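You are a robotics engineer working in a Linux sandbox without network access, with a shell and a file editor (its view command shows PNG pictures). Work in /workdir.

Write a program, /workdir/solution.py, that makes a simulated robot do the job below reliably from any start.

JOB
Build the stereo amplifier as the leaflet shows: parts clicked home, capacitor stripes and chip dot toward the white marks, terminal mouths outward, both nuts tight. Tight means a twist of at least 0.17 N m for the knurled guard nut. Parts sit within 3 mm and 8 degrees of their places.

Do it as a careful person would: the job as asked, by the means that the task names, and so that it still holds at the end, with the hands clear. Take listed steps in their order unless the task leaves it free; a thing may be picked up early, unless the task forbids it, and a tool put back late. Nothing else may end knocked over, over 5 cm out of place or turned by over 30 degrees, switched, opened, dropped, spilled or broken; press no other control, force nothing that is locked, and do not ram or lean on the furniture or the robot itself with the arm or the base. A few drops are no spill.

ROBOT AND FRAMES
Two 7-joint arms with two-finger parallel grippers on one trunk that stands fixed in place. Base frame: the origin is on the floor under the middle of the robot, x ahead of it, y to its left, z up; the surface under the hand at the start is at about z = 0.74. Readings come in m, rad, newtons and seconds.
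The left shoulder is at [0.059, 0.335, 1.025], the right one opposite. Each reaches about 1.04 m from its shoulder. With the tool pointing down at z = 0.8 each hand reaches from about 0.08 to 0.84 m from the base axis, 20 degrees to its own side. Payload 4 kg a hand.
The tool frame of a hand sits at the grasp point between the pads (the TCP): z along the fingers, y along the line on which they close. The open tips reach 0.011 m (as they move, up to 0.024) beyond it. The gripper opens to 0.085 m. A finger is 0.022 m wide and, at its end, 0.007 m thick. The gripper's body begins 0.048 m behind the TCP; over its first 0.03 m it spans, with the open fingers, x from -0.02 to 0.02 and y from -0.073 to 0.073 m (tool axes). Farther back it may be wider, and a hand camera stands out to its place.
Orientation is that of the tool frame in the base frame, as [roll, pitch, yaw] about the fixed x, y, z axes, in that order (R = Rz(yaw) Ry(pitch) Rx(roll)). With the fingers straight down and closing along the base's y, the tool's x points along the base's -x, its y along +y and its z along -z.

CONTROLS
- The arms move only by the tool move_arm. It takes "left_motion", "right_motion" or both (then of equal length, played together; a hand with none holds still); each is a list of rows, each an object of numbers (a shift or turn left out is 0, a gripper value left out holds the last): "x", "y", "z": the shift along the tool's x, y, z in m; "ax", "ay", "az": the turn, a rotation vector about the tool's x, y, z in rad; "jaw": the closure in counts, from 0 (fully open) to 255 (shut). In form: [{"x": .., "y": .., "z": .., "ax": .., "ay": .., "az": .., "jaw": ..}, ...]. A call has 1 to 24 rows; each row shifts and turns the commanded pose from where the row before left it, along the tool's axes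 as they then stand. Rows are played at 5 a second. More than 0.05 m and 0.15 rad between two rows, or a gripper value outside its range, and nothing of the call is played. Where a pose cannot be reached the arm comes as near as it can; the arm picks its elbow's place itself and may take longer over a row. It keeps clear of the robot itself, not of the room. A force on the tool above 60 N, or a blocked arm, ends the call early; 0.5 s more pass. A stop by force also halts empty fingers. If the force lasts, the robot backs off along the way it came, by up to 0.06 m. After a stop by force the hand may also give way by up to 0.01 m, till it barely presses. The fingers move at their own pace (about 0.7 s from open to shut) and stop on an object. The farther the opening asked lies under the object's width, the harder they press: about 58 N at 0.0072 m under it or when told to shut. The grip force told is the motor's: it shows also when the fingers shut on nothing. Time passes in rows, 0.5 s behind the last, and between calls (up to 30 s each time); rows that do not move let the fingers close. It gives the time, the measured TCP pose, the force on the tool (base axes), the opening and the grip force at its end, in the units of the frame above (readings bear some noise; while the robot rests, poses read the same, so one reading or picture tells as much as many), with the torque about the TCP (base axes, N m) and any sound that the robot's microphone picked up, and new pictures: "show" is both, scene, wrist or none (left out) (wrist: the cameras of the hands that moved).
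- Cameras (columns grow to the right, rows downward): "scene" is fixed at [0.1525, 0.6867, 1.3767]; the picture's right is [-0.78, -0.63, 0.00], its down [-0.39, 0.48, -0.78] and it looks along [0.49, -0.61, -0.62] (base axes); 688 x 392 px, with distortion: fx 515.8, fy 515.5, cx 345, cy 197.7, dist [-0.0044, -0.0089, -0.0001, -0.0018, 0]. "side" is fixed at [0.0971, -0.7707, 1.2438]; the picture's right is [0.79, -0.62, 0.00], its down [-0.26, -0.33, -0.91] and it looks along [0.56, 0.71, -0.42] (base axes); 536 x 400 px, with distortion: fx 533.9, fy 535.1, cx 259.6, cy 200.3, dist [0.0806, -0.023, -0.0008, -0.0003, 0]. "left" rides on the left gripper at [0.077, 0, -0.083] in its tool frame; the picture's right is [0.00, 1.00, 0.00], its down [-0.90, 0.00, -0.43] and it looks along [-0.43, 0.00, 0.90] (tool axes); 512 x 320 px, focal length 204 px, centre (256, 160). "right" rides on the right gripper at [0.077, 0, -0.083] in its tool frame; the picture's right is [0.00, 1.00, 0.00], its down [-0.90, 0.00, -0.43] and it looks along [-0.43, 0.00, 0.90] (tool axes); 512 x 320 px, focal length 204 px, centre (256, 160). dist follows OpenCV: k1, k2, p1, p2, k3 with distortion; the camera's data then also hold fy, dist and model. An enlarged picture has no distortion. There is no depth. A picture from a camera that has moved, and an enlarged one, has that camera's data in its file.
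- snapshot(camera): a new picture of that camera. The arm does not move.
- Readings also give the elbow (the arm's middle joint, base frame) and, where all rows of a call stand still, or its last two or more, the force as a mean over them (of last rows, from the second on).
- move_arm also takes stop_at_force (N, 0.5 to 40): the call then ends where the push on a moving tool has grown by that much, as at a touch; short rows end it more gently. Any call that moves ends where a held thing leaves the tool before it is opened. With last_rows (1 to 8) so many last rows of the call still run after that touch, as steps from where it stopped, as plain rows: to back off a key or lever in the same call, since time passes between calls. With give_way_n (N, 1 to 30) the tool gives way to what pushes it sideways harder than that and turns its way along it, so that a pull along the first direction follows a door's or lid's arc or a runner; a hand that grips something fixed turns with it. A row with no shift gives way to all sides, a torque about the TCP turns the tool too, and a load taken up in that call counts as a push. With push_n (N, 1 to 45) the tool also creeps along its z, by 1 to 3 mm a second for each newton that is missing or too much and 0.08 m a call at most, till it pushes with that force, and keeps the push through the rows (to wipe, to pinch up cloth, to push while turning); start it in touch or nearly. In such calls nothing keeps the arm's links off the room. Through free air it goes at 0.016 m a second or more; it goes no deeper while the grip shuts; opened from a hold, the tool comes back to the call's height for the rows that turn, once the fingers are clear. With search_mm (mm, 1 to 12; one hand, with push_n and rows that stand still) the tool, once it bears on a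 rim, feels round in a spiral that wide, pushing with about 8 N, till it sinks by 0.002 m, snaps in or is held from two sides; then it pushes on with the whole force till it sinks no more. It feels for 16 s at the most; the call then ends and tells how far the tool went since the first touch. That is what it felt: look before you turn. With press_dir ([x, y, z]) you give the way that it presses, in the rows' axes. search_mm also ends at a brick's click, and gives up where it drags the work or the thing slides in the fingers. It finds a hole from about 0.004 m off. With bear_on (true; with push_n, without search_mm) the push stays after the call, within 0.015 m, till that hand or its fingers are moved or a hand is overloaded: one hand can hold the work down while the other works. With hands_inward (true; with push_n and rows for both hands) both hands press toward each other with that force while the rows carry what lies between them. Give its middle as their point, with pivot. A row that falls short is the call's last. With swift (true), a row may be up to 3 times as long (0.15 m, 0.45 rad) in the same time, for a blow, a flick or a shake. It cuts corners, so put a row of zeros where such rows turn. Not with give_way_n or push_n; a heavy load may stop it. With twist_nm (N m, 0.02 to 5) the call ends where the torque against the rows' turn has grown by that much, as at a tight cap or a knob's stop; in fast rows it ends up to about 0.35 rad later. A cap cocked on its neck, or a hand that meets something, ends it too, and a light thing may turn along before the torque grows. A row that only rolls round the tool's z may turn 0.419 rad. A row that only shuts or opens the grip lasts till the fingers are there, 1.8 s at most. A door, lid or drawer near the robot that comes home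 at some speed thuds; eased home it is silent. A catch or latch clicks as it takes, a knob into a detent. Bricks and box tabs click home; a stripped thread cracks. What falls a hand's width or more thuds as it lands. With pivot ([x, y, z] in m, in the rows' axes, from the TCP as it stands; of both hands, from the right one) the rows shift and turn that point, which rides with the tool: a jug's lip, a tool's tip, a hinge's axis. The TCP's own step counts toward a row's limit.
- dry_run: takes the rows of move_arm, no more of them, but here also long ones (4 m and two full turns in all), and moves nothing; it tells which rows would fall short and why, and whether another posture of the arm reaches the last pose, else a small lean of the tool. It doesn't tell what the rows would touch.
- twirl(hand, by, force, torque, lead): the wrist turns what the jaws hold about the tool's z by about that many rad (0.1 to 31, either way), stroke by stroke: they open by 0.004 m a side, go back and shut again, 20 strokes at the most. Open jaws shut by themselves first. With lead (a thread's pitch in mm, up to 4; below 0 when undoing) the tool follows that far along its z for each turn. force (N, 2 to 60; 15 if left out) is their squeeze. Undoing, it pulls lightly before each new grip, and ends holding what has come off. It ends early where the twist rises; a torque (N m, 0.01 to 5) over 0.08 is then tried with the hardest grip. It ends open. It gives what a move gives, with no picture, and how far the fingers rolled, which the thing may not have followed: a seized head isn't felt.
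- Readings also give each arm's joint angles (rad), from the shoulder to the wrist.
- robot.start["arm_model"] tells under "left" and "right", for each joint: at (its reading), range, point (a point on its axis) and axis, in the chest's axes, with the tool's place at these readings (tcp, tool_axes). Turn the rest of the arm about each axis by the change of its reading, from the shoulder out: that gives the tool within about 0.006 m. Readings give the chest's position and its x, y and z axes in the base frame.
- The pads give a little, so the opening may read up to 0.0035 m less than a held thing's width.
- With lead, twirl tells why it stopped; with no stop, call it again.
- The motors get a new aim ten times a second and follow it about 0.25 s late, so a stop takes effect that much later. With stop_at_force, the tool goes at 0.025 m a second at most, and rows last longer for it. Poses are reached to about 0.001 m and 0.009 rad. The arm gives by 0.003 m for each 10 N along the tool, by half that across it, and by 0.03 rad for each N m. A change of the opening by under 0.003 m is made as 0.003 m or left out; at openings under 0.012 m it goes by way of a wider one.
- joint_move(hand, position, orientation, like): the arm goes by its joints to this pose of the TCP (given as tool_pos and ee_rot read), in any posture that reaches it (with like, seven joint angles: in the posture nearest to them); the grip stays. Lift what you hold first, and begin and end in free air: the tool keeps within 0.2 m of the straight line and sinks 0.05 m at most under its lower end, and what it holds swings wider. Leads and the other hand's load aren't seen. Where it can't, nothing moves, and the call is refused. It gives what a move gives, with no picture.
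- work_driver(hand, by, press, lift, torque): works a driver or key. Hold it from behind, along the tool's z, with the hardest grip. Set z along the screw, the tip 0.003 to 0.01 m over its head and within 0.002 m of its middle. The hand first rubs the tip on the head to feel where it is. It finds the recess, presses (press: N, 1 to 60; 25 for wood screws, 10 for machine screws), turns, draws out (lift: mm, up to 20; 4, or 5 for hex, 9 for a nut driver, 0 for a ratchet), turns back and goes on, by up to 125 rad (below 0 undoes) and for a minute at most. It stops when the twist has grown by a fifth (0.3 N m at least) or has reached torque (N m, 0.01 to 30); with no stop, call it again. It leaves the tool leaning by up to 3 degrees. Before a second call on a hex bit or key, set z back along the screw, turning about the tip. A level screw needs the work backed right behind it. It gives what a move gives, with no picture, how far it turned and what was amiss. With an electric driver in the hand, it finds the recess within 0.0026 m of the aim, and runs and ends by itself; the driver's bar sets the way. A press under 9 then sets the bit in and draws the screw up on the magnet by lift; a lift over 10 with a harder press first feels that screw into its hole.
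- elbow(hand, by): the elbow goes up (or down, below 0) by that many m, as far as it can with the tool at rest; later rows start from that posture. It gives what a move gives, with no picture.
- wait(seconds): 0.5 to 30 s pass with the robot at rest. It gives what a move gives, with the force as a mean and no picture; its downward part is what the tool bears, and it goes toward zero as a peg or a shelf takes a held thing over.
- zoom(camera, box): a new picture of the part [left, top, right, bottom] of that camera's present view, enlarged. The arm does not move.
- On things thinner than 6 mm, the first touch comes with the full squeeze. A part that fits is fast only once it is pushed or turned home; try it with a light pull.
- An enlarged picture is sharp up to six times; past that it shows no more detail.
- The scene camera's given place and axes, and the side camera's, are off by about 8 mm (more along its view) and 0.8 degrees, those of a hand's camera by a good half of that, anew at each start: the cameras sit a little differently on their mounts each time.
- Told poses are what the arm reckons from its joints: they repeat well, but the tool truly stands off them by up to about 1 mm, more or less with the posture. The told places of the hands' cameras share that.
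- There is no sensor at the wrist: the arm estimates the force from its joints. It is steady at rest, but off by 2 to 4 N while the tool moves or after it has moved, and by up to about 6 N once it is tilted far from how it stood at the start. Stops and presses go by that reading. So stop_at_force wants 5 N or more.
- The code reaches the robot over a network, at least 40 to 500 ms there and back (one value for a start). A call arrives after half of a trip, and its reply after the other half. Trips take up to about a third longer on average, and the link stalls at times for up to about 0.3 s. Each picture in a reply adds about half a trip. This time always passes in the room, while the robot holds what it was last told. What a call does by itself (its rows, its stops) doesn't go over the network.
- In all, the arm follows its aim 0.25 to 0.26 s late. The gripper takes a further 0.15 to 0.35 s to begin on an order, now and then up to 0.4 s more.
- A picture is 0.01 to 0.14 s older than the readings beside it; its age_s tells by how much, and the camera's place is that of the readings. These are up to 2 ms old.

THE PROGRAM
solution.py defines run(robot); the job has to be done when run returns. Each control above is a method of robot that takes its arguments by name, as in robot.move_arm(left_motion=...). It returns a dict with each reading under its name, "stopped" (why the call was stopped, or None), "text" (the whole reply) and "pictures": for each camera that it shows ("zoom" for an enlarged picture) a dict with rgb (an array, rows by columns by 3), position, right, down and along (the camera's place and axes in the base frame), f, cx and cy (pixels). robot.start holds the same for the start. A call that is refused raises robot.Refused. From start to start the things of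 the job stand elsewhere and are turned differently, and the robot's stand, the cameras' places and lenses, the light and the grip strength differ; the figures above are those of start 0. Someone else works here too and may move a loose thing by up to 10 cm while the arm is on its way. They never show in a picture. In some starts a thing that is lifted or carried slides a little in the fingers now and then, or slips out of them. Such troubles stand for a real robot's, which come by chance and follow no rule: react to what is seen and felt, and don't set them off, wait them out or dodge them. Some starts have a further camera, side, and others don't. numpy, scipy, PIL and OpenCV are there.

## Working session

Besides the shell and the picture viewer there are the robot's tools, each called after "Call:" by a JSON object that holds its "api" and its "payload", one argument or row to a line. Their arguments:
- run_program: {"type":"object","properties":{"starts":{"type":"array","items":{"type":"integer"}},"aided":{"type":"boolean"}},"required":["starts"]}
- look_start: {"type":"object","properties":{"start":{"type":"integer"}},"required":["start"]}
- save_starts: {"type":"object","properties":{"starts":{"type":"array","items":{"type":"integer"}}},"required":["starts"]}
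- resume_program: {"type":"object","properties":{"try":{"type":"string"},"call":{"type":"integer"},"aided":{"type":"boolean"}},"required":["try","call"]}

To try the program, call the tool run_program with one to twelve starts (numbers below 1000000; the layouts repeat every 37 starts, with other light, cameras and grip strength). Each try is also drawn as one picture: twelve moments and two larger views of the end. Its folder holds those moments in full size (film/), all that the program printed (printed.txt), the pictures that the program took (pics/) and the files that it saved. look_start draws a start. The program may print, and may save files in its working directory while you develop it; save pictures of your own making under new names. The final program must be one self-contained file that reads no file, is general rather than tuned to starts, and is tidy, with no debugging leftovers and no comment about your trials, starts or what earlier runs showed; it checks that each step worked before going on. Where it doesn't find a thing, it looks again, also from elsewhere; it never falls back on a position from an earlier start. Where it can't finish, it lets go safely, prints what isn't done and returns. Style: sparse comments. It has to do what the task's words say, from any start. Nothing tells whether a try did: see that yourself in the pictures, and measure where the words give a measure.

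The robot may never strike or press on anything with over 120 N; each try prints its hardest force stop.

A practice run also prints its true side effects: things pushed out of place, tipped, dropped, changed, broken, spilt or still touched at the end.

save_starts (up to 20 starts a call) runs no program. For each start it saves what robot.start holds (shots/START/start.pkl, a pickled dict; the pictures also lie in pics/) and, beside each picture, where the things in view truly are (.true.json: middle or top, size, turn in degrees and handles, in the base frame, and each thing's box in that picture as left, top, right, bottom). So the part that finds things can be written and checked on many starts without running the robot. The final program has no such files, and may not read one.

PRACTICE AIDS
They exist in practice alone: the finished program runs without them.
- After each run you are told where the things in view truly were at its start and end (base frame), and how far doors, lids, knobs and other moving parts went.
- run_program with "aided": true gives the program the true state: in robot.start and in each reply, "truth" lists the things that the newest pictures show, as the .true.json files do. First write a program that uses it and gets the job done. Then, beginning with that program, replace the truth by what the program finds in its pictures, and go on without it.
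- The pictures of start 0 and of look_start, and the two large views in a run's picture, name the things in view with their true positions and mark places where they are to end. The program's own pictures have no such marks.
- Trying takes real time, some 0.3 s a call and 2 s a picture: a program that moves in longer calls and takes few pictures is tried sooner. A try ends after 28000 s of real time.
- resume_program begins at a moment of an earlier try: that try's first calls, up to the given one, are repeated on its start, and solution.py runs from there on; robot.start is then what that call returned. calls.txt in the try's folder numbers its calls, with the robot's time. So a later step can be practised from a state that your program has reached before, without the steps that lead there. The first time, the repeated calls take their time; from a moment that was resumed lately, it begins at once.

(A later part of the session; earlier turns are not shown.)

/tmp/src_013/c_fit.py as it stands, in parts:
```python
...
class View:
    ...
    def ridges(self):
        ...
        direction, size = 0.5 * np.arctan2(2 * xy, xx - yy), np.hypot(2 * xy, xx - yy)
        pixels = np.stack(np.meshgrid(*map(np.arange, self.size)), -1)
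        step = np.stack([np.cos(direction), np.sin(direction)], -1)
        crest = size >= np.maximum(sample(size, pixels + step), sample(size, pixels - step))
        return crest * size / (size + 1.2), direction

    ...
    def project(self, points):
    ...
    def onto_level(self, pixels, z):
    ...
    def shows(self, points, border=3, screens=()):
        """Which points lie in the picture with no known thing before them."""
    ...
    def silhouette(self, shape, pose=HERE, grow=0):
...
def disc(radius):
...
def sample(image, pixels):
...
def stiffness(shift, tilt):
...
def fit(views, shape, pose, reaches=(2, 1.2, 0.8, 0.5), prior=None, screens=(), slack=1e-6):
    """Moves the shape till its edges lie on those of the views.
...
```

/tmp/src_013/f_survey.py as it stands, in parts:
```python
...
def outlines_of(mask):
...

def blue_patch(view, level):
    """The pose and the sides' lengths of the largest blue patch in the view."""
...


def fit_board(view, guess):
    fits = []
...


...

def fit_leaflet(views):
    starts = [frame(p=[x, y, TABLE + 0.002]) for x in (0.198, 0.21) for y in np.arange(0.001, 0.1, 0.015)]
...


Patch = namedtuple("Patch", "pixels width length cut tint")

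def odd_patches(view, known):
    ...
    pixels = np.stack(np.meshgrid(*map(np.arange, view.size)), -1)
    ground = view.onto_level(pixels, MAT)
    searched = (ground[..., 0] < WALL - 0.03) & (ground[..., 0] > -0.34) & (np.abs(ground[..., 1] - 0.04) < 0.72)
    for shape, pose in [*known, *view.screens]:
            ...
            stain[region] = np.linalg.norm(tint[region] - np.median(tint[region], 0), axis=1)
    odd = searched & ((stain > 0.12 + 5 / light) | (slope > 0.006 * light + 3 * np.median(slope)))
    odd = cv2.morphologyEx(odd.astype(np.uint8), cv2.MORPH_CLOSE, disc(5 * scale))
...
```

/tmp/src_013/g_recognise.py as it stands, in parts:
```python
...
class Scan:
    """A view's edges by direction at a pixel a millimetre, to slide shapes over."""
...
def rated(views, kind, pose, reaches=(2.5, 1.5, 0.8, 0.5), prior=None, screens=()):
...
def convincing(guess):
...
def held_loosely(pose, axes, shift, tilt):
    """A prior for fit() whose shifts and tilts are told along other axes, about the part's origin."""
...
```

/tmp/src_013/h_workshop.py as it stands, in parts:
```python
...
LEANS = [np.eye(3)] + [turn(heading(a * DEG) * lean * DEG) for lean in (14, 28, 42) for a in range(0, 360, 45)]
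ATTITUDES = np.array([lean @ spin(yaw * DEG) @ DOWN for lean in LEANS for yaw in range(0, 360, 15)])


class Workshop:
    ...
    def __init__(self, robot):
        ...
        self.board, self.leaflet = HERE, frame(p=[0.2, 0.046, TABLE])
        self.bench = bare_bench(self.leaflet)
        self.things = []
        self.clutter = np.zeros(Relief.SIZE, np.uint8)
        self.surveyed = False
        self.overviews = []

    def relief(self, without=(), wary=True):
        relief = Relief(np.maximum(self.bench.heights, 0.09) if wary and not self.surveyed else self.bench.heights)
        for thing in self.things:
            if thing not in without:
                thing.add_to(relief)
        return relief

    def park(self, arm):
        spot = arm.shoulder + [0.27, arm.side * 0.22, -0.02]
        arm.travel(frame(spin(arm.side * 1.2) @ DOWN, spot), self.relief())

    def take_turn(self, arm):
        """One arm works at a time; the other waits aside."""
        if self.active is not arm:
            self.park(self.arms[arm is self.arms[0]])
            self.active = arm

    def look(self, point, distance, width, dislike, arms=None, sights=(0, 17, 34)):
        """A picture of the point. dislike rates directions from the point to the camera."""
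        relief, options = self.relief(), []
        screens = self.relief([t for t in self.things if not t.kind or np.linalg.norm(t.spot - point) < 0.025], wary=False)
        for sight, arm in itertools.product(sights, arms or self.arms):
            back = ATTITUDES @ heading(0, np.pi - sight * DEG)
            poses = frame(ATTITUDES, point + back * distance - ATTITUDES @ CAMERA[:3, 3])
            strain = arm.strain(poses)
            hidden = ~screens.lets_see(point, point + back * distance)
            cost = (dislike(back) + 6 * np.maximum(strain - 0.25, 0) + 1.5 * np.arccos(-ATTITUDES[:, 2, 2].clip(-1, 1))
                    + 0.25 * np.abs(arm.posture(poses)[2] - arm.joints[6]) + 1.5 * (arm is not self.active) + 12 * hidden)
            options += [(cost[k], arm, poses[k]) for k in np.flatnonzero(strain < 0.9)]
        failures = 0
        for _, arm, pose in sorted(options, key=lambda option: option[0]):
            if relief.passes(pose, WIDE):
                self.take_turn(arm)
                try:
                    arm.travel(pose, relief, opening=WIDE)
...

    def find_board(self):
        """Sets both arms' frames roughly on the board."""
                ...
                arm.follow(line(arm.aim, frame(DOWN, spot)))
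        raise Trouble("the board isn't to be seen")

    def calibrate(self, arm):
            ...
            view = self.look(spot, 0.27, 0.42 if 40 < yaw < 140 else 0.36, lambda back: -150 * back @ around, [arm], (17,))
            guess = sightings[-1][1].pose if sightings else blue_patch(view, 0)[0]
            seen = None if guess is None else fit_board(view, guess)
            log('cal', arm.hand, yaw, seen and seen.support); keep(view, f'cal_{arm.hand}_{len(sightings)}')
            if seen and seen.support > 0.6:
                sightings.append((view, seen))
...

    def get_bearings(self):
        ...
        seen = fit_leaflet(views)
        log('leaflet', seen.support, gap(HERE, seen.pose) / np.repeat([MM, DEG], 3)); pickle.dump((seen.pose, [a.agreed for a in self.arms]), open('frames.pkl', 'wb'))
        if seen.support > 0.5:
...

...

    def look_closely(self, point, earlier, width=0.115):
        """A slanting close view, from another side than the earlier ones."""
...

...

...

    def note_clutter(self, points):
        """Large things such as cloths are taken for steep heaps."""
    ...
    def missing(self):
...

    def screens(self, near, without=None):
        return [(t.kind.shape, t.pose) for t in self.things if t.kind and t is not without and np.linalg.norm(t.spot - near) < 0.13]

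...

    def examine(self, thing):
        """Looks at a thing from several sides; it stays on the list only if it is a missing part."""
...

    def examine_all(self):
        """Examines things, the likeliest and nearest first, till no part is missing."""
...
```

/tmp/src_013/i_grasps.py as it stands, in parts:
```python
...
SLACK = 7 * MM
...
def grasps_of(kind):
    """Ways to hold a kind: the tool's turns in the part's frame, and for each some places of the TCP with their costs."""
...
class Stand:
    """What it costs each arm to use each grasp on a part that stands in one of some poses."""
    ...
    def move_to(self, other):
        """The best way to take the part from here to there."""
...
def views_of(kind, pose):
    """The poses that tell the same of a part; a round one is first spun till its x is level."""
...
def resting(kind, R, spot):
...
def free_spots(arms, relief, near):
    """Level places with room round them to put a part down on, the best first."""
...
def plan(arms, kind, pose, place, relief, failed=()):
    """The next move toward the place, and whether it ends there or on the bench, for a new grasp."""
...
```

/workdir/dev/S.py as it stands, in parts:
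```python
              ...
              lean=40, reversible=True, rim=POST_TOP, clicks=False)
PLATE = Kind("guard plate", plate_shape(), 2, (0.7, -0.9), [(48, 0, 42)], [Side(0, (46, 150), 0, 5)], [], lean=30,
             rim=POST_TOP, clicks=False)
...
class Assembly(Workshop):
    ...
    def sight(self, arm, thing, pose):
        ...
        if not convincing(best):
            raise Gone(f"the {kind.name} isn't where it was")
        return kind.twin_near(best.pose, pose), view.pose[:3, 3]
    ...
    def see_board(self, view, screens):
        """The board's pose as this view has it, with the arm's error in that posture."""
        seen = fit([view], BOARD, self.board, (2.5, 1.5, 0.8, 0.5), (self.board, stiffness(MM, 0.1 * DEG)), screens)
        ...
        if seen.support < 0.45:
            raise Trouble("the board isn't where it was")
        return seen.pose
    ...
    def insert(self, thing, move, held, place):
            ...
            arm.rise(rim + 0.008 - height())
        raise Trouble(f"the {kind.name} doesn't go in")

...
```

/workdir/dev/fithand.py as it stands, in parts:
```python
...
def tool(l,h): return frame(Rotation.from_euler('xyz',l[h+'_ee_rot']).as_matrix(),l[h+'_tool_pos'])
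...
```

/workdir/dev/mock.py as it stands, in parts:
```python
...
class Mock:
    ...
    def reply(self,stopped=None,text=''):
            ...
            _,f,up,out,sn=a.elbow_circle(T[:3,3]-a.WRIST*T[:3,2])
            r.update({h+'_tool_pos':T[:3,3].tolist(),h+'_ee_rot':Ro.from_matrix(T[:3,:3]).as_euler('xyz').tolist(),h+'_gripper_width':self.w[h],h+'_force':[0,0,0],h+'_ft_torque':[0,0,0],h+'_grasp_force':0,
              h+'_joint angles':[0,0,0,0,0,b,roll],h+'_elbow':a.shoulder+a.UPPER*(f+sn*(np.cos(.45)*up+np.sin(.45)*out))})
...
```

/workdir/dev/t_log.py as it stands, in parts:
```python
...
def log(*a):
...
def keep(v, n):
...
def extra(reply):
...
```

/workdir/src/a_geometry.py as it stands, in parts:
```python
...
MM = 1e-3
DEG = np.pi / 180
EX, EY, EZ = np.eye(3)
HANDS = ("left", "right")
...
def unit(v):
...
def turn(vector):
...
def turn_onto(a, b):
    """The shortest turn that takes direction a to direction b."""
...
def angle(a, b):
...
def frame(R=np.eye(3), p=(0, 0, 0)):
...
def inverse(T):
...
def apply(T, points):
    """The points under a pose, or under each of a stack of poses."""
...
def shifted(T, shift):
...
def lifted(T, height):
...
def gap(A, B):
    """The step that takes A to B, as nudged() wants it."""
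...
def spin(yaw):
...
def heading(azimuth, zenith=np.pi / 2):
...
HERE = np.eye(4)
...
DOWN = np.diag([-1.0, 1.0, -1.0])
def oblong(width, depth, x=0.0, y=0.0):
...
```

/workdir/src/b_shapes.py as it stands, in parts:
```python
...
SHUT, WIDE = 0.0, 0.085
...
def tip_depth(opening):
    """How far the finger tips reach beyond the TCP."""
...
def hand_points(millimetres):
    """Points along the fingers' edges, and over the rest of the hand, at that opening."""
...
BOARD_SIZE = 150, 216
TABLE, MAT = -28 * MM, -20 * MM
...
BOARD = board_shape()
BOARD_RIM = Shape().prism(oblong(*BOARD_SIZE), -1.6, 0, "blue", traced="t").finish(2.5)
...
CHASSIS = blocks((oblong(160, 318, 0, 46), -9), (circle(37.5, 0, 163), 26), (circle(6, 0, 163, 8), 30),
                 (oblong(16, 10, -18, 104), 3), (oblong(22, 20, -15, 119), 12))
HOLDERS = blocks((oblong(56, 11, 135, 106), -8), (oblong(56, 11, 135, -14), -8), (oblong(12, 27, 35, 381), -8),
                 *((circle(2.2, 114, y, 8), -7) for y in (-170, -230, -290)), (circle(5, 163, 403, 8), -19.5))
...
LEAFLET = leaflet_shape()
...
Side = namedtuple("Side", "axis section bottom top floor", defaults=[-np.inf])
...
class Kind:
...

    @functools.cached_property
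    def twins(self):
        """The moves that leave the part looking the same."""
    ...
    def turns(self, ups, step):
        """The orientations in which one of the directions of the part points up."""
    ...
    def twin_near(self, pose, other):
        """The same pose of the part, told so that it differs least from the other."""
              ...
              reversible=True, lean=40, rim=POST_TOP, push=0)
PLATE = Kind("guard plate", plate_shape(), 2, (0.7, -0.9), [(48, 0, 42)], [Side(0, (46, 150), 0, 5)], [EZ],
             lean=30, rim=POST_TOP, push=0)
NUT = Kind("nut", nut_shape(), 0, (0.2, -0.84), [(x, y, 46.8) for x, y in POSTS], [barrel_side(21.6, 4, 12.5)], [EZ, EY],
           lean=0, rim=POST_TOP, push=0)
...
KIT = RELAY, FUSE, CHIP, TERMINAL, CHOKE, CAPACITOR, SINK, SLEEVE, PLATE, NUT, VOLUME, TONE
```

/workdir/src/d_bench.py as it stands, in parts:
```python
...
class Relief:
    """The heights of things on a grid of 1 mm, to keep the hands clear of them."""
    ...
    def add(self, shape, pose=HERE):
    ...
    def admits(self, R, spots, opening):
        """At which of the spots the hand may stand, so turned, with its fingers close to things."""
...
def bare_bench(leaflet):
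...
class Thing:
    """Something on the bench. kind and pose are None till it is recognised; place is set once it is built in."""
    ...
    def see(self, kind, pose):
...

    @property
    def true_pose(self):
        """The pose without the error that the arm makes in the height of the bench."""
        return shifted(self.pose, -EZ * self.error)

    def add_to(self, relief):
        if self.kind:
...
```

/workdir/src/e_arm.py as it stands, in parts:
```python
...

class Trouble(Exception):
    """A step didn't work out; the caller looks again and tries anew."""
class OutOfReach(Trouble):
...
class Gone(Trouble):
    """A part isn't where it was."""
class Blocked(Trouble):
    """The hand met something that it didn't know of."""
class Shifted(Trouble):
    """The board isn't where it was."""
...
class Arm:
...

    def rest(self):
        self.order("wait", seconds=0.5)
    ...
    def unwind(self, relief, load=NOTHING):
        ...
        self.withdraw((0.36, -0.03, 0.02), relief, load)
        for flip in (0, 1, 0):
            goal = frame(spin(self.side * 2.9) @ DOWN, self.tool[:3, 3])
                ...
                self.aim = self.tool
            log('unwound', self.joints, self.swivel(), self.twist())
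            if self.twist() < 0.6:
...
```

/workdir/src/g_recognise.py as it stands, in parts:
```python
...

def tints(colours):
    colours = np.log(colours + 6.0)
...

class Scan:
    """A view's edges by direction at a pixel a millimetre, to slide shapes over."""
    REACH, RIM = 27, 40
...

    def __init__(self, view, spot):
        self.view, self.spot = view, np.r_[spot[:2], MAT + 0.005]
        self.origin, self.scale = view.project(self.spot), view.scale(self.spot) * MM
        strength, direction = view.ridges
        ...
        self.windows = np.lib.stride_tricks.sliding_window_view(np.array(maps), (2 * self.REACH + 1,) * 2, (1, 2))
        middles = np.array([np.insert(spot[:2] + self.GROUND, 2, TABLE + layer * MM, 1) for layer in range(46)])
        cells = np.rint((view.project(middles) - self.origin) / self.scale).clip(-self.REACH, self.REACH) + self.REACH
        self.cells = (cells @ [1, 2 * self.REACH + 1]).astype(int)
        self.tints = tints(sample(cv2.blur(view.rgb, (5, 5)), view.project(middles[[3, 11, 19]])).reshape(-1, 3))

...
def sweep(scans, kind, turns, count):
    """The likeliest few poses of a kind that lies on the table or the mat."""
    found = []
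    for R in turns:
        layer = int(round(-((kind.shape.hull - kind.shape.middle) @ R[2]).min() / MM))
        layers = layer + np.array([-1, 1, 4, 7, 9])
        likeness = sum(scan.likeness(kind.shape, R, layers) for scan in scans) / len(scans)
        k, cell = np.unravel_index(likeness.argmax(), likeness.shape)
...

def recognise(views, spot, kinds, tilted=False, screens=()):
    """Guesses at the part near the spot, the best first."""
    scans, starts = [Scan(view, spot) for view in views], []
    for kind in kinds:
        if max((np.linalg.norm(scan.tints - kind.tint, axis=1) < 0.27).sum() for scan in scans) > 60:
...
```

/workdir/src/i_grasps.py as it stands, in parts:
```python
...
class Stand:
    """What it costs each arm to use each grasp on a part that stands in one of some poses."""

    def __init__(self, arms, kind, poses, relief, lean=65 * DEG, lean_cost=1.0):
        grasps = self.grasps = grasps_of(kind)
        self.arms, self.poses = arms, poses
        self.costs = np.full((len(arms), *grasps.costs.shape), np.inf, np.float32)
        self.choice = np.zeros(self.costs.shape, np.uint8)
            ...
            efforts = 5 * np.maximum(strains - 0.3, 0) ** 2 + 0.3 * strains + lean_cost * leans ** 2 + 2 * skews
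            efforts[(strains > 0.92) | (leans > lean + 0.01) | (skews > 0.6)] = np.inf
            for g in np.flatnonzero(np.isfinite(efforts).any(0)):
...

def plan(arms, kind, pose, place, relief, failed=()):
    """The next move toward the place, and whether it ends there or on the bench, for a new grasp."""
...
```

```bash
cd /workdir; python3 - <<'EOF'
def sub(path, old, new, count=1):
    s=open(path).read()
    assert s.count(old)>=1, (path, old[:60])
    open(path,'w').write(s.replace(old,new,count))
def between(path, a, b, new):
    s=open(path).read(); i=s.index(a); j=s.index(b,i) if b else len(s)
    open(path,'w').write(s[:i]+new+s[j:])
sub('src/b_shapes.py','[Side(0, (46, 150), 0, 5)], [EZ],','[Side(0, (46, 150), 0, 5)], [],')
E='src/e_arm.py'
between(E,"        for flip in (0, 1, 0):","            log('unwound'",'''        goal = frame(spin(self.side * 1.5) @ DOWN, self.tool[:3, 3])
        told, easy = inverse(self.agreed) @ goal, np.r_[self.EASY, self.posture(goal)[2]]
        flipped = wrapped(easy * [1, 1, 1, 1, 1, -1, 1] + [0, 0, 0, 0, np.pi, 0, np.pi])
        for like in (easy, flipped, easy):
            with contextlib.suppress(OutOfReach):
                self.order("joint_move", hand=self.hand, position=told[:3, 3].tolist(), like=like.tolist(),
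                           orientation=Rotation.from_matrix(told[:3, :3]).as_euler("xyz").tolist())
                self.aim = self.tool
''')

F='src/f_survey.py'
between(F,'def blue_patch','def fit_board','''def oblong_patch(view, mask, level, size):
    """The pose and the sides' lengths of the patch in the mask that is nearest to an oblong of that size."""
    mask = cv2.morphologyEx(mask.astype(np.uint8), cv2.MORPH_OPEN, disc(1))
    found = [(HERE, np.zeros(2))]
    for outline in sorted(outlines_of(mask), key=cv2.contourArea)[-4:]:
        patch = cv2.drawContours(0 * mask, [outline], 0, 1, -1)
        pixels = np.argwhere(cv2.morphologyEx(patch, cv2.MORPH_OPEN, disc(np.sqrt(patch.sum()) / 25)))[:, ::-1]
        if len(pixels) > 10:
            (x, y), sides, degrees = cv2.minAreaRect(view.onto_level(pixels, level)[:, :2].astype(np.float32))
            degrees += 90 * (sides[0] > sides[1])
            found.append((frame(spin(((degrees + 90) % 180 - 90) * DEG), [x, y, level]), np.sort(sides)))
    return min(found, key=lambda f: np.abs(np.log((f[1] / MM + 1) / size)).sum())


def blue_patch(view, level):
    r, g, b = np.moveaxis(cv2.GaussianBlur(view.rgb, (0, 0), 1) + 4.0, 2, 0)
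    return oblong_patch(view, (b > 1.35 * r) & (b > 1.17 * g), level, BOARD_SIZE)


def orange_patch(view, level):
    stain = np.linalg.norm(tints(cv2.GaussianBlur(view.rgb, (0, 0), 1)) - PLATE.tint, axis=-1)
    return oblong_patch(view, stain < 0.4, level, (PLATE.shape.high - PLATE.shape.low)[:2] / MM)


def tints(colours):
    colours = np.log(colours + 6.0)
    return colours[..., ::2] - colours[..., 1:2]


''')
sub(F,'def fit_leaflet(views):','''def fit_plate(views):
    """The guard plate from two views, however it lies."""
    (low, other_low), (high, other_high) = ([orange_patch(view, level)[0] for view in views] for level in (0, 0.05))
    apart, rate = (low - other_low)[:2, 3], (high - other_high - low + other_low)[:2, 3]
    guess = orange_patch(views[0], np.clip(-0.05 * apart @ rate / (rate @ rate + 1e-9), TABLE, 0.05))[0]
    fits = []
    for along, pitch, roll in itertools.product((0, -10, 10), (0, -7, 7), (0, -15, 15)):
        start = guess @ frame(turn(np.array([pitch, roll, 0]) * DEG), np.array([0, along, -3]) * MM)
        fits.append(fit(views, PLATE.shape, start, (6, 4, 2.5, 1.5, 1, 0.7), slack=0.3 * MM))
        if fits[-1].support > 0.75:
            break
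    return max(fits, key=lambda f: f.support)


def fit_leaflet(views):''')
between(F,'Patch = namedtuple','    ground = view.onto_level(pixels, MAT)','''Patch = namedtuple("Patch", "points width length cut tint")


def patches_of(view, odd, searched, stain, level):
    """The odd pixels as patches on a level, with their sizes in mm; small lumps are split off sprawling ones."""
    scale = view.scale(view.onto_level(view.size / 2, level)) * MM
    odd = cv2.morphologyEx((odd & searched).astype(np.uint8), cv2.MORPH_CLOSE, disc(5 * scale))
    border = cv2.erode(searched.astype(np.uint8), disc(2), borderValue=0) == 0
    outlines = list(outlines_of(odd))
    sprawling = [outline for outline in outlines if max(cv2.minAreaRect(outline)[1]) > 80 * scale]
    lumps = cv2.morphologyEx(cv2.drawContours(0 * odd, sprawling, -1, 1, -1), cv2.MORPH_OPEN, disc(5 * scale))
    for outline in outlines + [lump for lump in outlines_of(lumps) if max(cv2.minAreaRect(lump)[1]) < 80 * scale]:
        width, length = np.sort(cv2.minAreaRect(outline)[1]) / scale
        if width > 9:
            mask = cv2.drawContours(0 * odd, [cv2.convexHull(outline) if length < 80 else outline], 0, 1, -1) > 0
            yield Patch(view.onto_level(view.pixels[mask], level), width, length, border[mask].any(), np.median(stain[mask]))


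def changed_patches(view, before, board, known):
    """What on and about the chassis differs from a picture from the same place, and isn't known."""
    scale = view.scale(board[:3, 3]) * MM
    there = before.project(apply(inverse(board), view.onto_level(view.pixels, 0)))
    searched = ((there > 2) & (there < before.size - 3)).all(2)
    searched &= view.silhouette(CHASSIS, board, 15 * scale) | view.silhouette(HOLDERS, HERE, 15 * scale)
    for shape, pose in [*known, *view.screens]:
        searched &= ~view.silhouette(shape, pose, 2.5 * scale)
    new, old = (cv2.GaussianBlur(rgb.astype(np.float32), (0, 0), 0.8 * scale) + 8 for rgb in (view.rgb, sample(before.rgb, there)))
    old *= np.median(new / old, (0, 1))
    change = np.maximum(new / cv2.dilate(old, disc(1.5 * scale)), cv2.erode(old, disc(1.5 * scale)) / new).max(2)
    return patches_of(view, change > 1.16, searched, np.log(change), 0.006)


def odd_patches(view, known):
    """What in the view is neither bare table, bare mat nor known."""
    scale, pixels = view.scale(view.onto_level(view.size / 2, TABLE)) * MM, view.pixels
''')
between(F,'    odd = searched & ((stain',None,'''    odd = (stain > 0.12 + 5 / light) | (slope > 0.006 * light + 3 * np.median(slope))
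    return patches_of(view, odd, searched, stain, MAT + 0.004)
''')
C='src/c_fit.py'
sub(C,'''    @functools.cached_property
    def slopes(self):''','''    @property
    def pixels(self):
        return np.stack(np.meshgrid(*map(np.arange, self.size)), -1)

    @functools.cached_property
    def slopes(self):''')
sub(C,'''        pixels = np.stack(np.meshgrid(*map(np.arange, self.size)), -1)
        step = np.stack([np.cos(direction), np.sin(direction)], -1)
''','''        pixels, step = self.pixels, np.stack([np.cos(direction), np.sin(direction)], -1)
''')
G='src/g_recognise.py'
between(G,'def tints(','class Scan:','')
sub(G,'''    """A view's edges by direction at a pixel a millimetre, to slide shapes over."""''','''    """A view's edges by direction at a pixel a millimetre, to slide shapes over. Floors are in mm above the table."""''')
sub(G,'''    def __init__(self, view, spot):
        self.view, self.spot = view, np.r_[spot[:2], MAT + 0.005]
''','''    def __init__(self, view, spot, floors):
        floor = int(np.median(floors))
        self.view, self.spot, self.floors = view, np.r_[spot[:2], TABLE + (floor + 9) * MM], floors
''')
sub(G,'for layer in range(46)])','for layer in range(max(floors) + 37)])')
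sub(G,'middles[[3, 11, 19]]','middles[[floor, floor + 7, floor + 15]]')
sub(G,'''    """The likeliest few poses of a kind that lies on the table or the mat."""''','''    """The likeliest few poses of a kind that lies on one of the floors."""''')
sub(G,'''        layer = int(round(-((kind.shape.hull - kind.shape.middle) @ R[2]).min() / MM))
        layers = layer + np.array([-1, 1, 4, 7, 9])
''','''        layers = scans[0].floors + round(-((kind.shape.hull - kind.shape.middle) @ R[2]).min() / MM)
''')
sub(G,'''def recognise(views, spot, kinds, tilted=False, screens=()):
    """Guesses at the part near the spot, the best first."""
    scans, starts = [Scan(view, spot) for view in views], []
''','''def floors_round(spot, relief):
    """The levels on which a part near the spot may lie."""
    heights = np.rint((relief.height(spot[:2] + Scan.GROUND) - TABLE) / MM).astype(int)
    levels, counts = np.unique(heights.clip(0, 90), return_counts=True)
    floors = [level + by for level in levels[counts >= min(100, counts.max())] for by in (-1, 1)]
    return np.unique(floors + [-1, 1, 4, 7, 9] * (levels[0] < 10))


def recognise(views, spot, floors, kinds, tilted=False, screens=()):
    """Guesses at the part near the spot, the best first."""
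    scans, starts = [Scan(view, spot, floors) for view in views], []
''')
sub(G,'[-1, 1, 4, 7, 9] * (levels[0] < 10)','[-1, 1, 4, 7, 9] * int(levels[0] < 10)')

I='src/i_grasps.py'
sub(I,'''    """What it costs each arm to use each grasp on a part that stands in one of some poses."""

    def __init__(self, arms, kind, poses, relief, lean=65 * DEG, lean_cost=1.0):''','''    """What it costs each arm to use each grasp on a part that stands in one of some poses.

    shunned lists arms with the tool poses in which they had trouble.
    """

    def __init__(self, arms, kind, poses, relief, shunned, lean=65 * DEG, lean_cost=1.0):''')
sub(I,'''            efforts[(strains > 0.92)''','''            for arm, tool in shunned:
                near = np.linalg.norm(tools[:, :3, 3] - tool[:3, 3], axis=1) < 0.035
                efforts[arms.index(arm)] += 2.5 * near * ((tools[:, :3, :3] * tool[:3, :3]).sum((1, 2)) > 2.8)
            efforts[(strains > 0.92)''')
between(I,'def plan(',None,'''def plan(arms, kind, pose, place, relief, shunned):
    """The next move toward the place, if any, and whether it ends there or on the bench, for a new grasp."""
    detour = 3.5
    here = Stand(arms, kind, views_of(kind, pose), relief, shunned)
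    there = Stand(arms, kind, views_of(kind, lifted(place, kind.short)), relief, shunned, kind.lean, 3.0)
    direct = here.move_to(there)
    best, total = direct, direct.cost
    rests = kind.turns(kind.ups, 30 * DEG) if here.usable.any() and there.usable.any() else []
    for k, spot in enumerate(free_spots(arms, relief, pose[:3, 3]) if rests else ()):
        if total < 2 * grasps_of(kind).costs.min() + detour + 2 + 6 * k or k > 3:
            break
        stages = [Stand(arms, kind, views_of(kind, resting(kind, R, spot)), relief, shunned) for R in rests]
        onward = np.array([stage.move_to(there).cost for stage in stages])
        moves = [here.move_to(stage) for stage in stages]
        for stage, move, rest in zip(stages, moves, onward):
            if np.isfinite(move.cost) and not np.isfinite(rest):
                rest = detour + min([stage.move_to(stages[j]).cost + onward[j] for j in np.argsort(onward)[:12]])
            if move.cost + detour + rest < total:
                best, total = move, move.cost + detour + rest
    return (best if np.isfinite(total) else None), best is direct


def pressing_poses(arms, top, relief, shift=0 * EZ):
    """Arms, and poses in which their shut finger tips touch the top of a part and can go on by the shift; the best first."""
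    corners = np.c_[oblong(22, 14) * MM, np.full(4, tip_depth(SHUT))] @ np.swapaxes(ATTITUDES, 1, 2)
    lowest = corners[..., 2:] < corners[..., 2:].min(1, keepdims=True) + 0.5 * MM
    poses = frame(ATTITUDES, top - (corners * lowest).sum(1) / lowest.sum(1))
    options = []
    for arm in arms:
        strain = np.maximum(arm.strain(poses), arm.strain(shifted(poses, shift)))
        costs = strain.clip(0.3) + 4 * np.arccos(-poses[:, 2, 2].clip(-1, 1)) + 0.05 * np.abs(arm.posture(poses)[2] - arm.joints[6])
        options += [(costs[k] + 0.2 * (arm is not arms[0]), arm, poses[k]) for k in np.flatnonzero(strain < 0.9)]
    for _, arm, pose in sorted(options, key=lambda option: option[0]):
        if relief.admits(pose[:3, :3], pose[:3, 3] - EZ * 2 * MM + np.outer((0, 0.5, 1), shift), SHUT).all():
            yield arm, pose


def way_out(kind, pose, relief):
    """The shift that takes a part farthest into the open without meeting anything."""
    hull, ring = apply(pose, kind.shape.hull), heading(np.arange(24) * np.pi / 12, np.full(24, np.pi / 2)).T

    def cost(shift):
        met = (relief.height(hull + shift * np.linspace(0.2, 1, 8)[:, None, None]) > hull[:, 2] + MM).mean()
        round_it = relief.height(hull.mean(0) + shift + ring * np.array([0.025, 0.045, 0.07])[:, None, None])
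        return met + np.clip(round_it - hull[:, 2].min(), 0, 0.03).mean()

    return min(ring * 0.04, key=cost)
''')

H='src/h_workshop.py'
sub(H,'''ATTITUDES = np.array([lean @ spin(yaw * DEG) @ DOWN for lean in LEANS for yaw in range(0, 360, 15)])
''','''ATTITUDES = np.array([lean @ spin(yaw * DEG) @ DOWN for lean in LEANS for yaw in range(0, 360, 15)])
SLANTS = [EZ] + [heading(a * DEG, 22 * DEG) for a in (180, 90, 270)]
''')
between(H,'        self.things = []\n','    def take_turn','''        self.clutter = np.zeros(Relief.SIZE, np.uint8)
        self.things, self.references = [], []
        self.wary = True

    def relief(self, without=(), bare=False):
        """What the hands must keep clear of; while the bench isn't known, they keep high."""
        relief = Relief(np.maximum(self.bench.heights, 0.09) if self.wary and not bare else self.bench.heights)
        relief.add(CHASSIS, self.board).add(BOARD, self.board)
        for thing in self.things:
            if thing not in without:
                thing.add_to(relief)
        return relief

    def park(self, arm):
        if arm.twist() > 1:
            arm.unwind(self.relief())
        arm.withdraw((0.27, 0.22, -0.02), self.relief())

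''')
sub(H,'< 0.025], wary=False)','< 0.025], bare=True)')
sub(H,'''    def find_board(self):''','''    def look_down(self, point, slant=EZ, distance=0.3, width=0.44):
        return self.look(point, distance, width, lambda back: -25 * back @ slant, sights=(14,))

    def find_board(self):''')
sub(H,'''            guess = sightings[-1][1].pose if sightings else blue_patch(view, 0)[0]
            seen = None if guess is None else fit_board(view, guess)
            log('cal', arm.hand, yaw, seen and seen.support); keep(view, f'cal_{arm.hand}_{len(sightings)}')
            if seen and seen.support > 0.6:''','''            seen = fit_board(view, sightings[-1][1].pose if sightings else blue_patch(view, 0)[0])
            log('cal', arm.hand, yaw, seen.support); keep(view, f'cal_{arm.hand}_{len(sightings)}')
            if seen.support > 0.6:''')
sub(H,'''raise Trouble("the board isn't to be seen")''','''raise Stuck("the board isn't to be seen")''')
sub(H,'''; pickle.dump((seen.pose, [a.agreed for a in self.arms]), open('frames.pkl', 'wb'))''','')
between(H,'''            self.bench = bare_bench(self.leaflet)

    def known''','    def look_closely','''            self.bench = bare_bench(self.leaflet)
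        spots = np.array([[0.04, -0.01, 0], [0.04, 0.11, 0]])
        self.references = [(spot, self.look_down(spot)) for spot in spots]
        for _, view in self.references: keep(view, 'ref')

    def find_board_again(self):
        built = [thing for thing in self.things if thing.place is not None]
        for slant in SLANTS:
            self.wary = True
            guess, sides = blue_patch(self.look_down(self.board[:3, 3], slant, 0.34, 0.56), 0)
            guess = guess @ frame(p=EX * (BOARD_SIZE[0] * MM - sides[0]) / 2)  # the guard plate may hide its far side
            view = self.look_down(guess[:3, 3], slant, 0.27, 0.38)
            view.screens += [(thing.kind.shape, guess @ thing.place) for thing in built]
            seen = fit_board(view, guess)
            log('REFIND', keep(view, 'refind'), sides * 1e3, seen.support, gap(HERE, guess) / np.repeat([MM, DEG], 3), gap(HERE, seen.pose) / np.repeat([MM, DEG], 3))
            if seen.support > 0.55:
                board = frame(turn_onto(seen.pose[:3, 2], EZ) @ seen.pose[:3, :3], seen.pose[:3, 3] * [1, 1, 0])
                if np.abs(apply(board, BOARD_RIM.hull) - apply(self.board, BOARD_RIM.hull)).max() > 1.5 * MM:
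                    self.board = board
                for thing in built:
                    thing.see(thing.kind, self.board @ thing.place)
                self.wary = False
                return
        raise Stuck("the board isn't to be found again")

    def parts(self):
        parts = [(t.kind.shape, t.pose) for t in self.things if t.kind]
        return parts + [(shape, lifted(pose, -0.017)) for shape, pose in parts if shape.radius > 0.1]

    def known(self):
        return [(HOLDERS, HERE), (CHASSIS, self.board), (BOARD, self.board), (LEAFLET, self.leaflet), *self.parts()]

    def survey(self, slant, near=None):
        """Looks over the bench from above, or only near a point; gives the pictures."""
        x, y = np.meshgrid(np.arange(-0.3, 0.35, 0.01), np.arange(-0.52, 0.6, 0.01), indexing="ij")
        cells, views = np.stack([x, y, 0 * x + MAT + 0.006], -1), []
        unseen = np.abs((x - 0.01) / 0.33) ** 2.5 + np.abs((y - 0.03) / 0.53) ** 2.5 < 1
        if near is not None:
            unseen = np.hypot(x - near[0], y - near[1]) < 0.13
        unseen &= self.relief(bare=True).height(cells, 8) < MAT + MM
        for side in (y < 0, y >= 0)[::1 if self.active is self.arms[1] else -1]:
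            while True:
                gain = cv2.GaussianBlur((unseen & side).astype(np.float32), (0, 0), 6, borderType=cv2.BORDER_CONSTANT)
                nearby = np.linalg.norm(cells - self.active.tool[:3, 3], axis=2)
                i, j = np.unravel_index((gain * (unseen & side) / (0.6 + nearby)).argmax(), gain.shape)
                if gain[i, j] < 0.02 or not unseen[i, j]:
                    break
                unseen[max(i - 2, 0):i + 3, max(j - 2, 0):j + 3] = False
                with contextlib.suppress(OutOfReach):
                    views.append(self.look_down(cells[i, j], slant))
                    log('sv', cells[i, j], float(gain[i, j]), keep(views[-1], 'sv'))
                    self.note_patches(views[-1], odd_patches(views[-1], self.known()))
                    unseen[unseen] = ~views[-1].shows(cells[unseen], 14, self.known())
        self.wary = False
        return views

    def search_chassis(self):
        """Takes the first pictures of the chassis again, to see what has come to lie on it."""
        for spot, before in self.references:
            arm = self.arms[HANDS.index(before.hand)]
            self.take_turn(arm)
            with contextlib.suppress(OutOfReach):
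                arm.travel(self.board @ before.tool, self.relief(), opening=WIDE)
                arm.rest()
                view = arm.photo(apply(self.board, spot), 0.44)
                for patch in changed_patches(view, before, self.board, self.parts()):
                    log('changed', keep(view, 'again') if 0 else '', patch.points.mean(0) * 1e3, patch.width, patch.length, float(patch.tint))
                    self.note_thing(patch, 2.6 - 4 * min(patch.tint, 0.4) + (patch.width < 13))
                keep(view, 'again')

    def note_patches(self, view, patches):
        for patch in patches:
            spot = patch.points.mean(0)
            if patch.width > 65 and patch.tint > 0.3 or patch.cut and abs(spot[1] - 0.04) > 0.485 and patch.length > 60:
                self.note_clutter(patch.points)
            else:
                self.note_thing(patch, patch.cut + 2 * (patch.width < 19) + angle(view.pose[:3, 3] - spot, EZ))

    def note_thing(self, patch, doubt):
        thing = Thing(patch.points.mean(0), cv2.convexHull(patch.points[:, :2].astype(np.float32))[:, 0], doubt)
        twins = [t for t in self.things if not t.kind and np.linalg.norm((t.spot - thing.spot)[:2]) < 0.02]
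        if patch.length < 120 and all(doubt < twin.doubt for twin in twins):
            self.things = [t for t in self.things if t not in twins] + [thing]

''')
between(H,'    def screens(self','    def examine(self','''    def loose(self, kinds=KIT):
        return [thing for thing in self.things if thing.kind in kinds and thing.place is None]

    def screens(self, near, without=None):
        """The board, the chassis and the parts that may hide something near a point."""
        parts = [t for t in self.things if t.kind and t is not without and np.linalg.norm(t.spot - near) < 0.13]
        return [(BOARD, self.board), (CHASSIS, self.board)] + [(t.kind.shape, t.pose) for t in parts]

    def guesses(self, views, spot, tilted):
        floors = floors_round(spot, self.relief([thing for thing in self.things if thing.place is None], bare=True))
        found = recognise(views, spot, floors, [kind for kind in self.missing() if kind is not PLATE], tilted, self.screens(spot))
        spots = np.array([thing.spot for thing in self.things if thing.kind] + [EZ])
        return [g for g in found if np.linalg.norm(spots - apply(g.pose, g.kind.shape.middle), axis=1).min() > 0.01]

''')
between(H,'    def examine_all',None,'''    def examine_all(self, done):
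        """Examines things, the likeliest and nearest first, till no part is missing; done collects their spots."""
        while set(self.missing()) - {PLATE} and not all(thing.kind for thing in self.things):
            spots = np.array([thing.spot for thing in self.things if thing.kind] + [EZ])
            thing = min((thing for thing in self.things if not thing.kind),
                        key=lambda t: max(t.doubt, 0.9) + 1.5 * np.linalg.norm(t.spot - self.active.tool[:3, 3])
                        + 4 * (np.linalg.norm((spots - t.spot)[:, :2], axis=1).min() < 0.03))
            if any(np.linalg.norm(thing.spot - spot) < 0.008 for spot in done):
                self.things.remove(thing)
            else:
                done.append(thing.spot)
                self.examine(thing)
        self.things = [thing for thing in self.things if thing.kind]

    def find_plate(self, slant, near):
        """The guard plate is too long for a close look. It comes on rails behind the board."""
        spots = [(0.135, 0.046), (0.05, 0.3), (0.05, -0.22), (-0.17, 0.2), (-0.17, -0.12)] if near is None else [near[:2]]
        for spot in spots:
            with contextlib.suppress(OutOfReach):
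                pose, sides = orange_patch(self.look_down(np.r_[spot, -0.01], slant, 0.33, 0.6), -0.01)
                log('orange', pose[:3, 3] * 1e3, sides * 1e3)
                if sides[1] > 0.13:
                    across = pose[:3, 0] * np.sign(pose[0, 0] or 1)
                    views = [self.look_down(pose[:3, 3], unit(EZ - lean * across), 0.28, 0.4) for lean in (-0.1, 0.55)]
                    seen = fit_plate(views)
                    log('plate', seen.support, gap(HERE, seen.pose) / np.repeat([MM, DEG], 3), [keep(view, 'plate') for view in views])
                    if seen.support > 0.6:
                        return self.things.append(Thing(None).see(PLATE, seen.pose))

    def gather(self, kinds, slants, near=None):
        """Searches till no part of these kinds is missing; all over the bench, or only near a point."""
        for slant in slants:
            if PLATE in kinds and PLATE in self.missing():
                self.find_plate(slant, near)
            if not set(kinds) & set(self.missing()) - {PLATE}:
                continue
            log('search', [k.name for k in self.missing()], near)
            first, done = self.wary, []
            views = self.survey(slant, near)
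            self.examine_all(done)
            by_chassis = near is None or np.linalg.norm(near - apply(self.board, CHASSIS.middle)) < 0.3
            if set(kinds) & set(self.missing()) and by_chassis and not first:
                self.search_chassis()
                self.examine_all(done)
            if self.missing():
                for view in views:
                    self.note_patches(view, odd_patches(view, self.known()))
                self.examine_all(done)
''')
EOF
cat > src/j_assembly.py <<'EOF'


# ---------------------------------------------------------------- taking a part and putting it in

class Errand:
    """One move of one part by one hand. held is the part's pose in the tool's frame."""

    def __init__(self, shop, thing, move):
        self.shop, self.thing, self.move = shop, thing, move
        self.arm, self.kind, self.held = move.arm, thing.kind, inverse(move.hold)
        self.opening, self.window = move.width + SLACK, min(0.075 + 2.2 * thing.kind.shape.radius, 0.4)
        self.taken = self.carrying = False
        self.snaps = shop.snaps()

    def middle(self):
        return apply(self.arm.tool @ self.held, self.kind.shape.middle)

    def clicked(self):
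        return self.shop.snaps() > self.snaps

    def sight(self, pose):
        """The part's pose as the hand above it sees it, and the way from it to the camera."""
        kind, spot = self.kind, self.thing.spot
        self.arm.rest()
        view, screens, best = self.arm.photo(spot, self.window), self.shop.screens(spot, self.thing), None
        for shift in [0 * EZ] + [4 * MM * heading(a * DEG) for a in range(0, 360, 60)]:
            prior = held_loosely(shifted(pose, shift), np.eye(3), (3, 3, 0.25), (0.3, 0.3, 4))
            seen = rated([view], kind, prior[0], (3, 2, 1, 0.6, 0.5), prior, screens)
            best = seen if best is None or seen.merit > best.merit else best
            if convincing(best) and best.support > 0.78:
                break
        view.held, view.name = pose, kind.name
        log('sight', keep(view, 'sight'), best.support, best.merit, (best.pose[:3, 3] - pose[:3, 3]) * 1e3, gap(pose, best.pose)[3:] / DEG)
        if best.support < 0.62 or best.merit < 5:
            raise Gone(f"the {kind.name} isn't where it was")
        return kind.twin_near(best.pose, pose), view.pose[:3, 3] - spot

    def reach_round(self, pose, ray):
        """Lowers the fingers beside the part. Where they come near the ground, they feel for it and so correct the pose."""
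        arm, move = self.arm, self.move
        fingers = apply(move.start @ move.hold, hand_points(round(self.opening / MM))[0])
        room, grasp = self.shop.relief([self.thing]).room(fingers, 0), pose @ move.hold
        depth = room + 2.5 * MM if room < 3 * MM else 0
        arm.settle(lifted(grasp, 0.03), 0.8 * MM)
        if arm.feel_down(grasp[2, 3] - depth, 7) > depth + 3 * MM:
            raise Blocked(f"the fingers met something beside the {self.kind.name}")
        log('down', room * 1e3, (arm.tool[:3, 3] - grasp[:3, 3]) * 1e3, arm.force)
        if depth:
            arm.follow([lifted(arm.aim, grasp[2, 3] - depth - arm.aim[2, 3])] * 2)
            ground = arm.tool[2, 3] - grasp[2, 3] + room
            log('ground', ground * 1e3, arm.force)
            if ground > -1.5 * MM:
                return shifted(pose, ray / ray[2] * ground)
        return pose

    def pick(self):
        shop, arm, move, middle = self.shop, self.arm, self.move, self.kind.shape.middle
        shop.take_turn(arm)
        pose = lifted(move.start, self.thing.error)
        arm.travel(lifted(pose @ move.hold, 0.05), shop.relief(), opening=self.opening, onward=0.053)
        pose = self.reach_round(*self.sight(pose))
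        arm.settle(pose @ move.hold, 0.5 * MM)
        self.held = shifted(self.held, (apply(inverse(arm.tool) @ pose, middle) - apply(self.held, middle)) * [1, 0, 1])
        arm.grip(move.width - 9 * MM)
        log('grip', arm.opening * 1e3, move.width * 1e3, arm.force, gap(pose @ move.hold, arm.tool)[:3] * 1e3, arm.reply[arm.hand + '_grasp_force'])
        if not -3.6 * MM < arm.opening - move.width < 1.6 * MM:
            raise Gone(f"the fingers didn't close on the {self.kind.name} as they should")
        arm.holding, self.taken, self.carrying = arm.opening, True, True
        arm.rise(0.045)
        arm.rest()
        self.see_hold(arm.photo(self.middle(), self.window), 0.3)

    def see_hold(self, view, play):
        """Measures how the part sits between the pads. It may have slid down or swung since it was last seen."""
        kind, pose, closing = self.kind, view.tool @ self.held, view.tool[:3, 1]
        middle, down = apply(pose, kind.shape.middle), unit(closing * closing[2] - EZ)
        axes, screens, fits = np.c_[np.cross(closing, down), closing, down], self.shop.screens(middle, self.thing), []
        for slide, swing in ((0, 0), (2, 0), (4, 0), (6.5, 0), (9, 0), *itertools.product((0, 3), (-8, 8, -17, 17))):
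            Q = turn(closing * swing * DEG)
            start = frame(Q, middle - Q @ middle + down * slide * MM) @ pose
            prior = held_loosely(start, axes, (0.7 * play, 0.25, 1.5 if slide else play), (0.3, 2 if swing else 0.4, 0.3))
            seen = fit([view], kind.shape, start, (2, 1.2, 0.8, 0.5), prior, screens)
            fits.append((seen.support - 0.06 * bool(fits) - 0.004 * (slide + abs(swing)), seen.pose))
            if fits[0][0] > 0.8:
                break
        new = inverse(view.tool) @ kind.twin_near(max(fits, key=lambda f: f[0])[1], pose)
        view.held, view.name = self.held, kind.name
        log('hand', keep(view, 'hand'), fits[0][0], max(f[0] for f in fits), int(np.argmax([f[0] for f in fits])), (apply(new, kind.shape.middle) - apply(self.held, kind.shape.middle)) * 1e3, (self.held[:3, :3] @ gap(self.held, new)[3:] / DEG)[1], self.arm.opening * 1e3)
        self.held = new

    def carry(self, pose, height):
        """Brings the part so high over a pose."""
        shape = self.kind.shape
        load = apply(self.held, np.vstack([shape.hull[::3], shape.edge[::8]]))
        self.arm.travel(lifted(pose, height) @ inverse(self.held), self.shop.relief([self.thing]), load, onward=height + 0.004)
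        self.arm.rest()

    def let_go(self, pose):
        self.arm.grip(self.opening)
        self.thing.see(self.kind, pose)
        self.carrying = False
        self.arm.rise(0.05)

    def put_down(self, pose):
        arm = self.arm
        self.carry(pose, 0.03)
        self.see_hold(arm.photo(self.middle(), self.window), 0.15)
        goal = pose @ inverse(self.held)
        arm.follow(line(arm.aim, lifted(goal, 0.025)))
        height = arm.feel_down(goal[2, 3] - 4 * MM) - 4 * MM
        log('put', (arm.tool[:3, 3] - goal[:3, 3]) * 1e3, arm.force)
        if height > 6 * MM and pose is not self.move.start:
            raise Blocked(f"something lies where the {self.kind.name} was to be put down")
        self.let_go(arm.tool @ self.held)

    def see_board(self, view, screens):
        """The board's pose as this view has it, with the arm's error in that posture."""
        board = self.shop.board
        seen = fit([view], BOARD, board, (2.5, 1.5, 0.8, 0.5), (board, stiffness(MM, 0.1 * DEG)), screens[2:])
        point = view.onto_level(view.size / 2, 0)
        log('board', seen.support, len(seen.matches[0][0].points), (apply(seen.pose @ inverse(board), point) - point) * 1e3, gap(board, seen.pose)[3:] / DEG)
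        if seen.support < 0.4:
            raise Shifted("the board isn't where it was")
        return seen.pose

    def line_up(self, seat, rim):
        """Brings the part over its seat; gives the tool's pose for when it is home."""
        self.carry(self.shop.board @ seat, rim + 0.009)
        middle = self.middle()
        view = self.arm.photo(middle - EZ * (rim / 2 + 0.008), self.window + 0.04 + rim)
        self.see_hold(view, 0.15)
        board = self.see_board(view, self.shop.screens(middle, self.thing) + [(self.kind.shape, view.tool @ self.held)])
        return board @ seat @ inverse(self.held)

    def insert(self, place):
        """Sets the part into its place as far as the fingers' hold can push it; gives how high it then stood."""
        arm, kind = self.arm, self.kind
        seat = kind.twin_near(place, inverse(self.shop.board) @ self.move.end)
        rim = kind.rim - place[2, 3]
        entered = rim - max(1.2 * MM, rim / 4)
        for attempt in range(3):
            goal = self.line_up(seat, rim)
            arm.settle(lifted(goal, rim + 2.5 * MM))
            height = arm.feel_down(goal[2, 3] - 4 * MM) - 4 * MM
            log('touch', (arm.tool[:3, 3] - goal[:3, 3]) * 1e3, 'rim', rim * 1e3, arm.force)
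            sunk = height < entered
            if height > (entered if kind.push or kind is NUT else 2.5 * MM) and not self.clicked():
                found = "two sides" in arm.push(10, search_mm=3)["text"]
                arm.ease_off()
                height = arm.feel_down(goal[2, 3] - 4 * MM) - 4 * MM
                sunk = height < entered or (found or attempt == 2) and height < rim + MM < 6 * MM
                log('searched', sunk, (arm.tool[:3, 3] - goal[:3, 3]) * 1e3)
            if kind.push and not self.clicked():
                arm.push(min(kind.push, 14))
                if kind.push > 14 and not self.clicked():
                    arm.push(kind.push)
                arm.ease_off()
            log('pushed', self.clicked(), (arm.tool[:3, 3] - goal[:3, 3]) * 1e3)
            if (sunk and (kind is not NUT or self.screw(attempt == 2))) or self.clicked():
                self.let_go(self.shop.board @ seat)
                return height
            arm.rise(goal[2, 3] + rim + 0.009 - arm.tool[2, 3])
        raise Trouble(f"the {kind.name} doesn't go in")

    def screw(self, for_good):
        """Turns the nut down till it is tight. One that jams early or doesn't take is undone, to be set on anew."""
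        arm, turned = self.arm, 0.0
        arm.push(6)
        for _ in range(6):
            turned += arm.twirl(25)
            if "torque" in (arm.reply["stopped"] or ""):
                break
        else:
            turned = 0.0
        if turned > 22:
            return True
        if for_good:
            self.shop.doubts.append("a nut didn't come tight")
            return True
        for _ in range(6):
            if arm.twirl(-25) == 0 or arm.opening < self.move.width + 2 * MM:
                break
        if abs(arm.opening - self.move.width) > 3.6 * MM:
            raise Gone("the nut didn't come off in the hand")
        arm.holding = arm.opening
        return False

    def inspect(self, place):
        """Looks whether the part stands in its place."""
        shop, kind, spot = self.shop, self.kind, self.thing.spot
        self.arm.rest()
        view = self.arm.photo(spot, self.window + 0.04)
        board = self.see_board(view, shop.screens(spot))
        screens, fits = [(BOARD, board), *shop.screens(spot, self.thing)[2:]], []
        for height in (0, kind.short + 2 * MM):
            prior = held_loosely(lifted(board @ place, height), np.eye(3), (0.4, 0.4, 2), (2, 2, 2))
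            fits.append(fit([view], kind.shape, prior[0], (2.5, 1.5, 0.8, 0.5), prior, screens))
        seen = max(fits, key=lambda f: f.support)
        view.held, view.name = board @ place, kind.name
        log('seated', keep(view, 'seated'), seen.support, (seen.pose[:3, 3] - (board @ place)[:3, 3]) * 1e3, gap(board @ place, seen.pose)[3:] / DEG)
        if seen.support < 0.45 and not self.clicked():
            raise Gone(f"the {kind.name} isn't to be seen in its place")

    def press_home(self, place):
        """Presses on the part's top with shut fingers; tells whether it is home."""
        kind = self.kind
        arm, pose = self.shop.poise(apply(self.shop.board @ place, EZ * kind.shape.high[2]), self.thing)
        arm.feel_down(pose[2, 3] - 3 * MM)
        log('press', arm.hand, (arm.tool[:3, 3] - pose[:3, 3]) * 1e3)
        for force in (20, 33, 45) if kind.push else (10,):
            if not self.clicked():
                arm.push(force)
        if kind.push and not self.clicked():
            arm.play([lifted(arm.aim, -k * MM) for k in (1, 2, 3, 4, 4, 4)])
            log('  extra', arm.force, extra(arm.reply))
        arm.ease_off()
        height = arm.tool[2, 3] - pose[2, 3]
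        log('pressed', self.clicked(), (arm.tool[:3, 3] - pose[:3, 3]) * 1e3)
        arm.rise(0.04)
        return self.clicked() if kind.push else height < 2.5 * MM

    def build_in(self, place):
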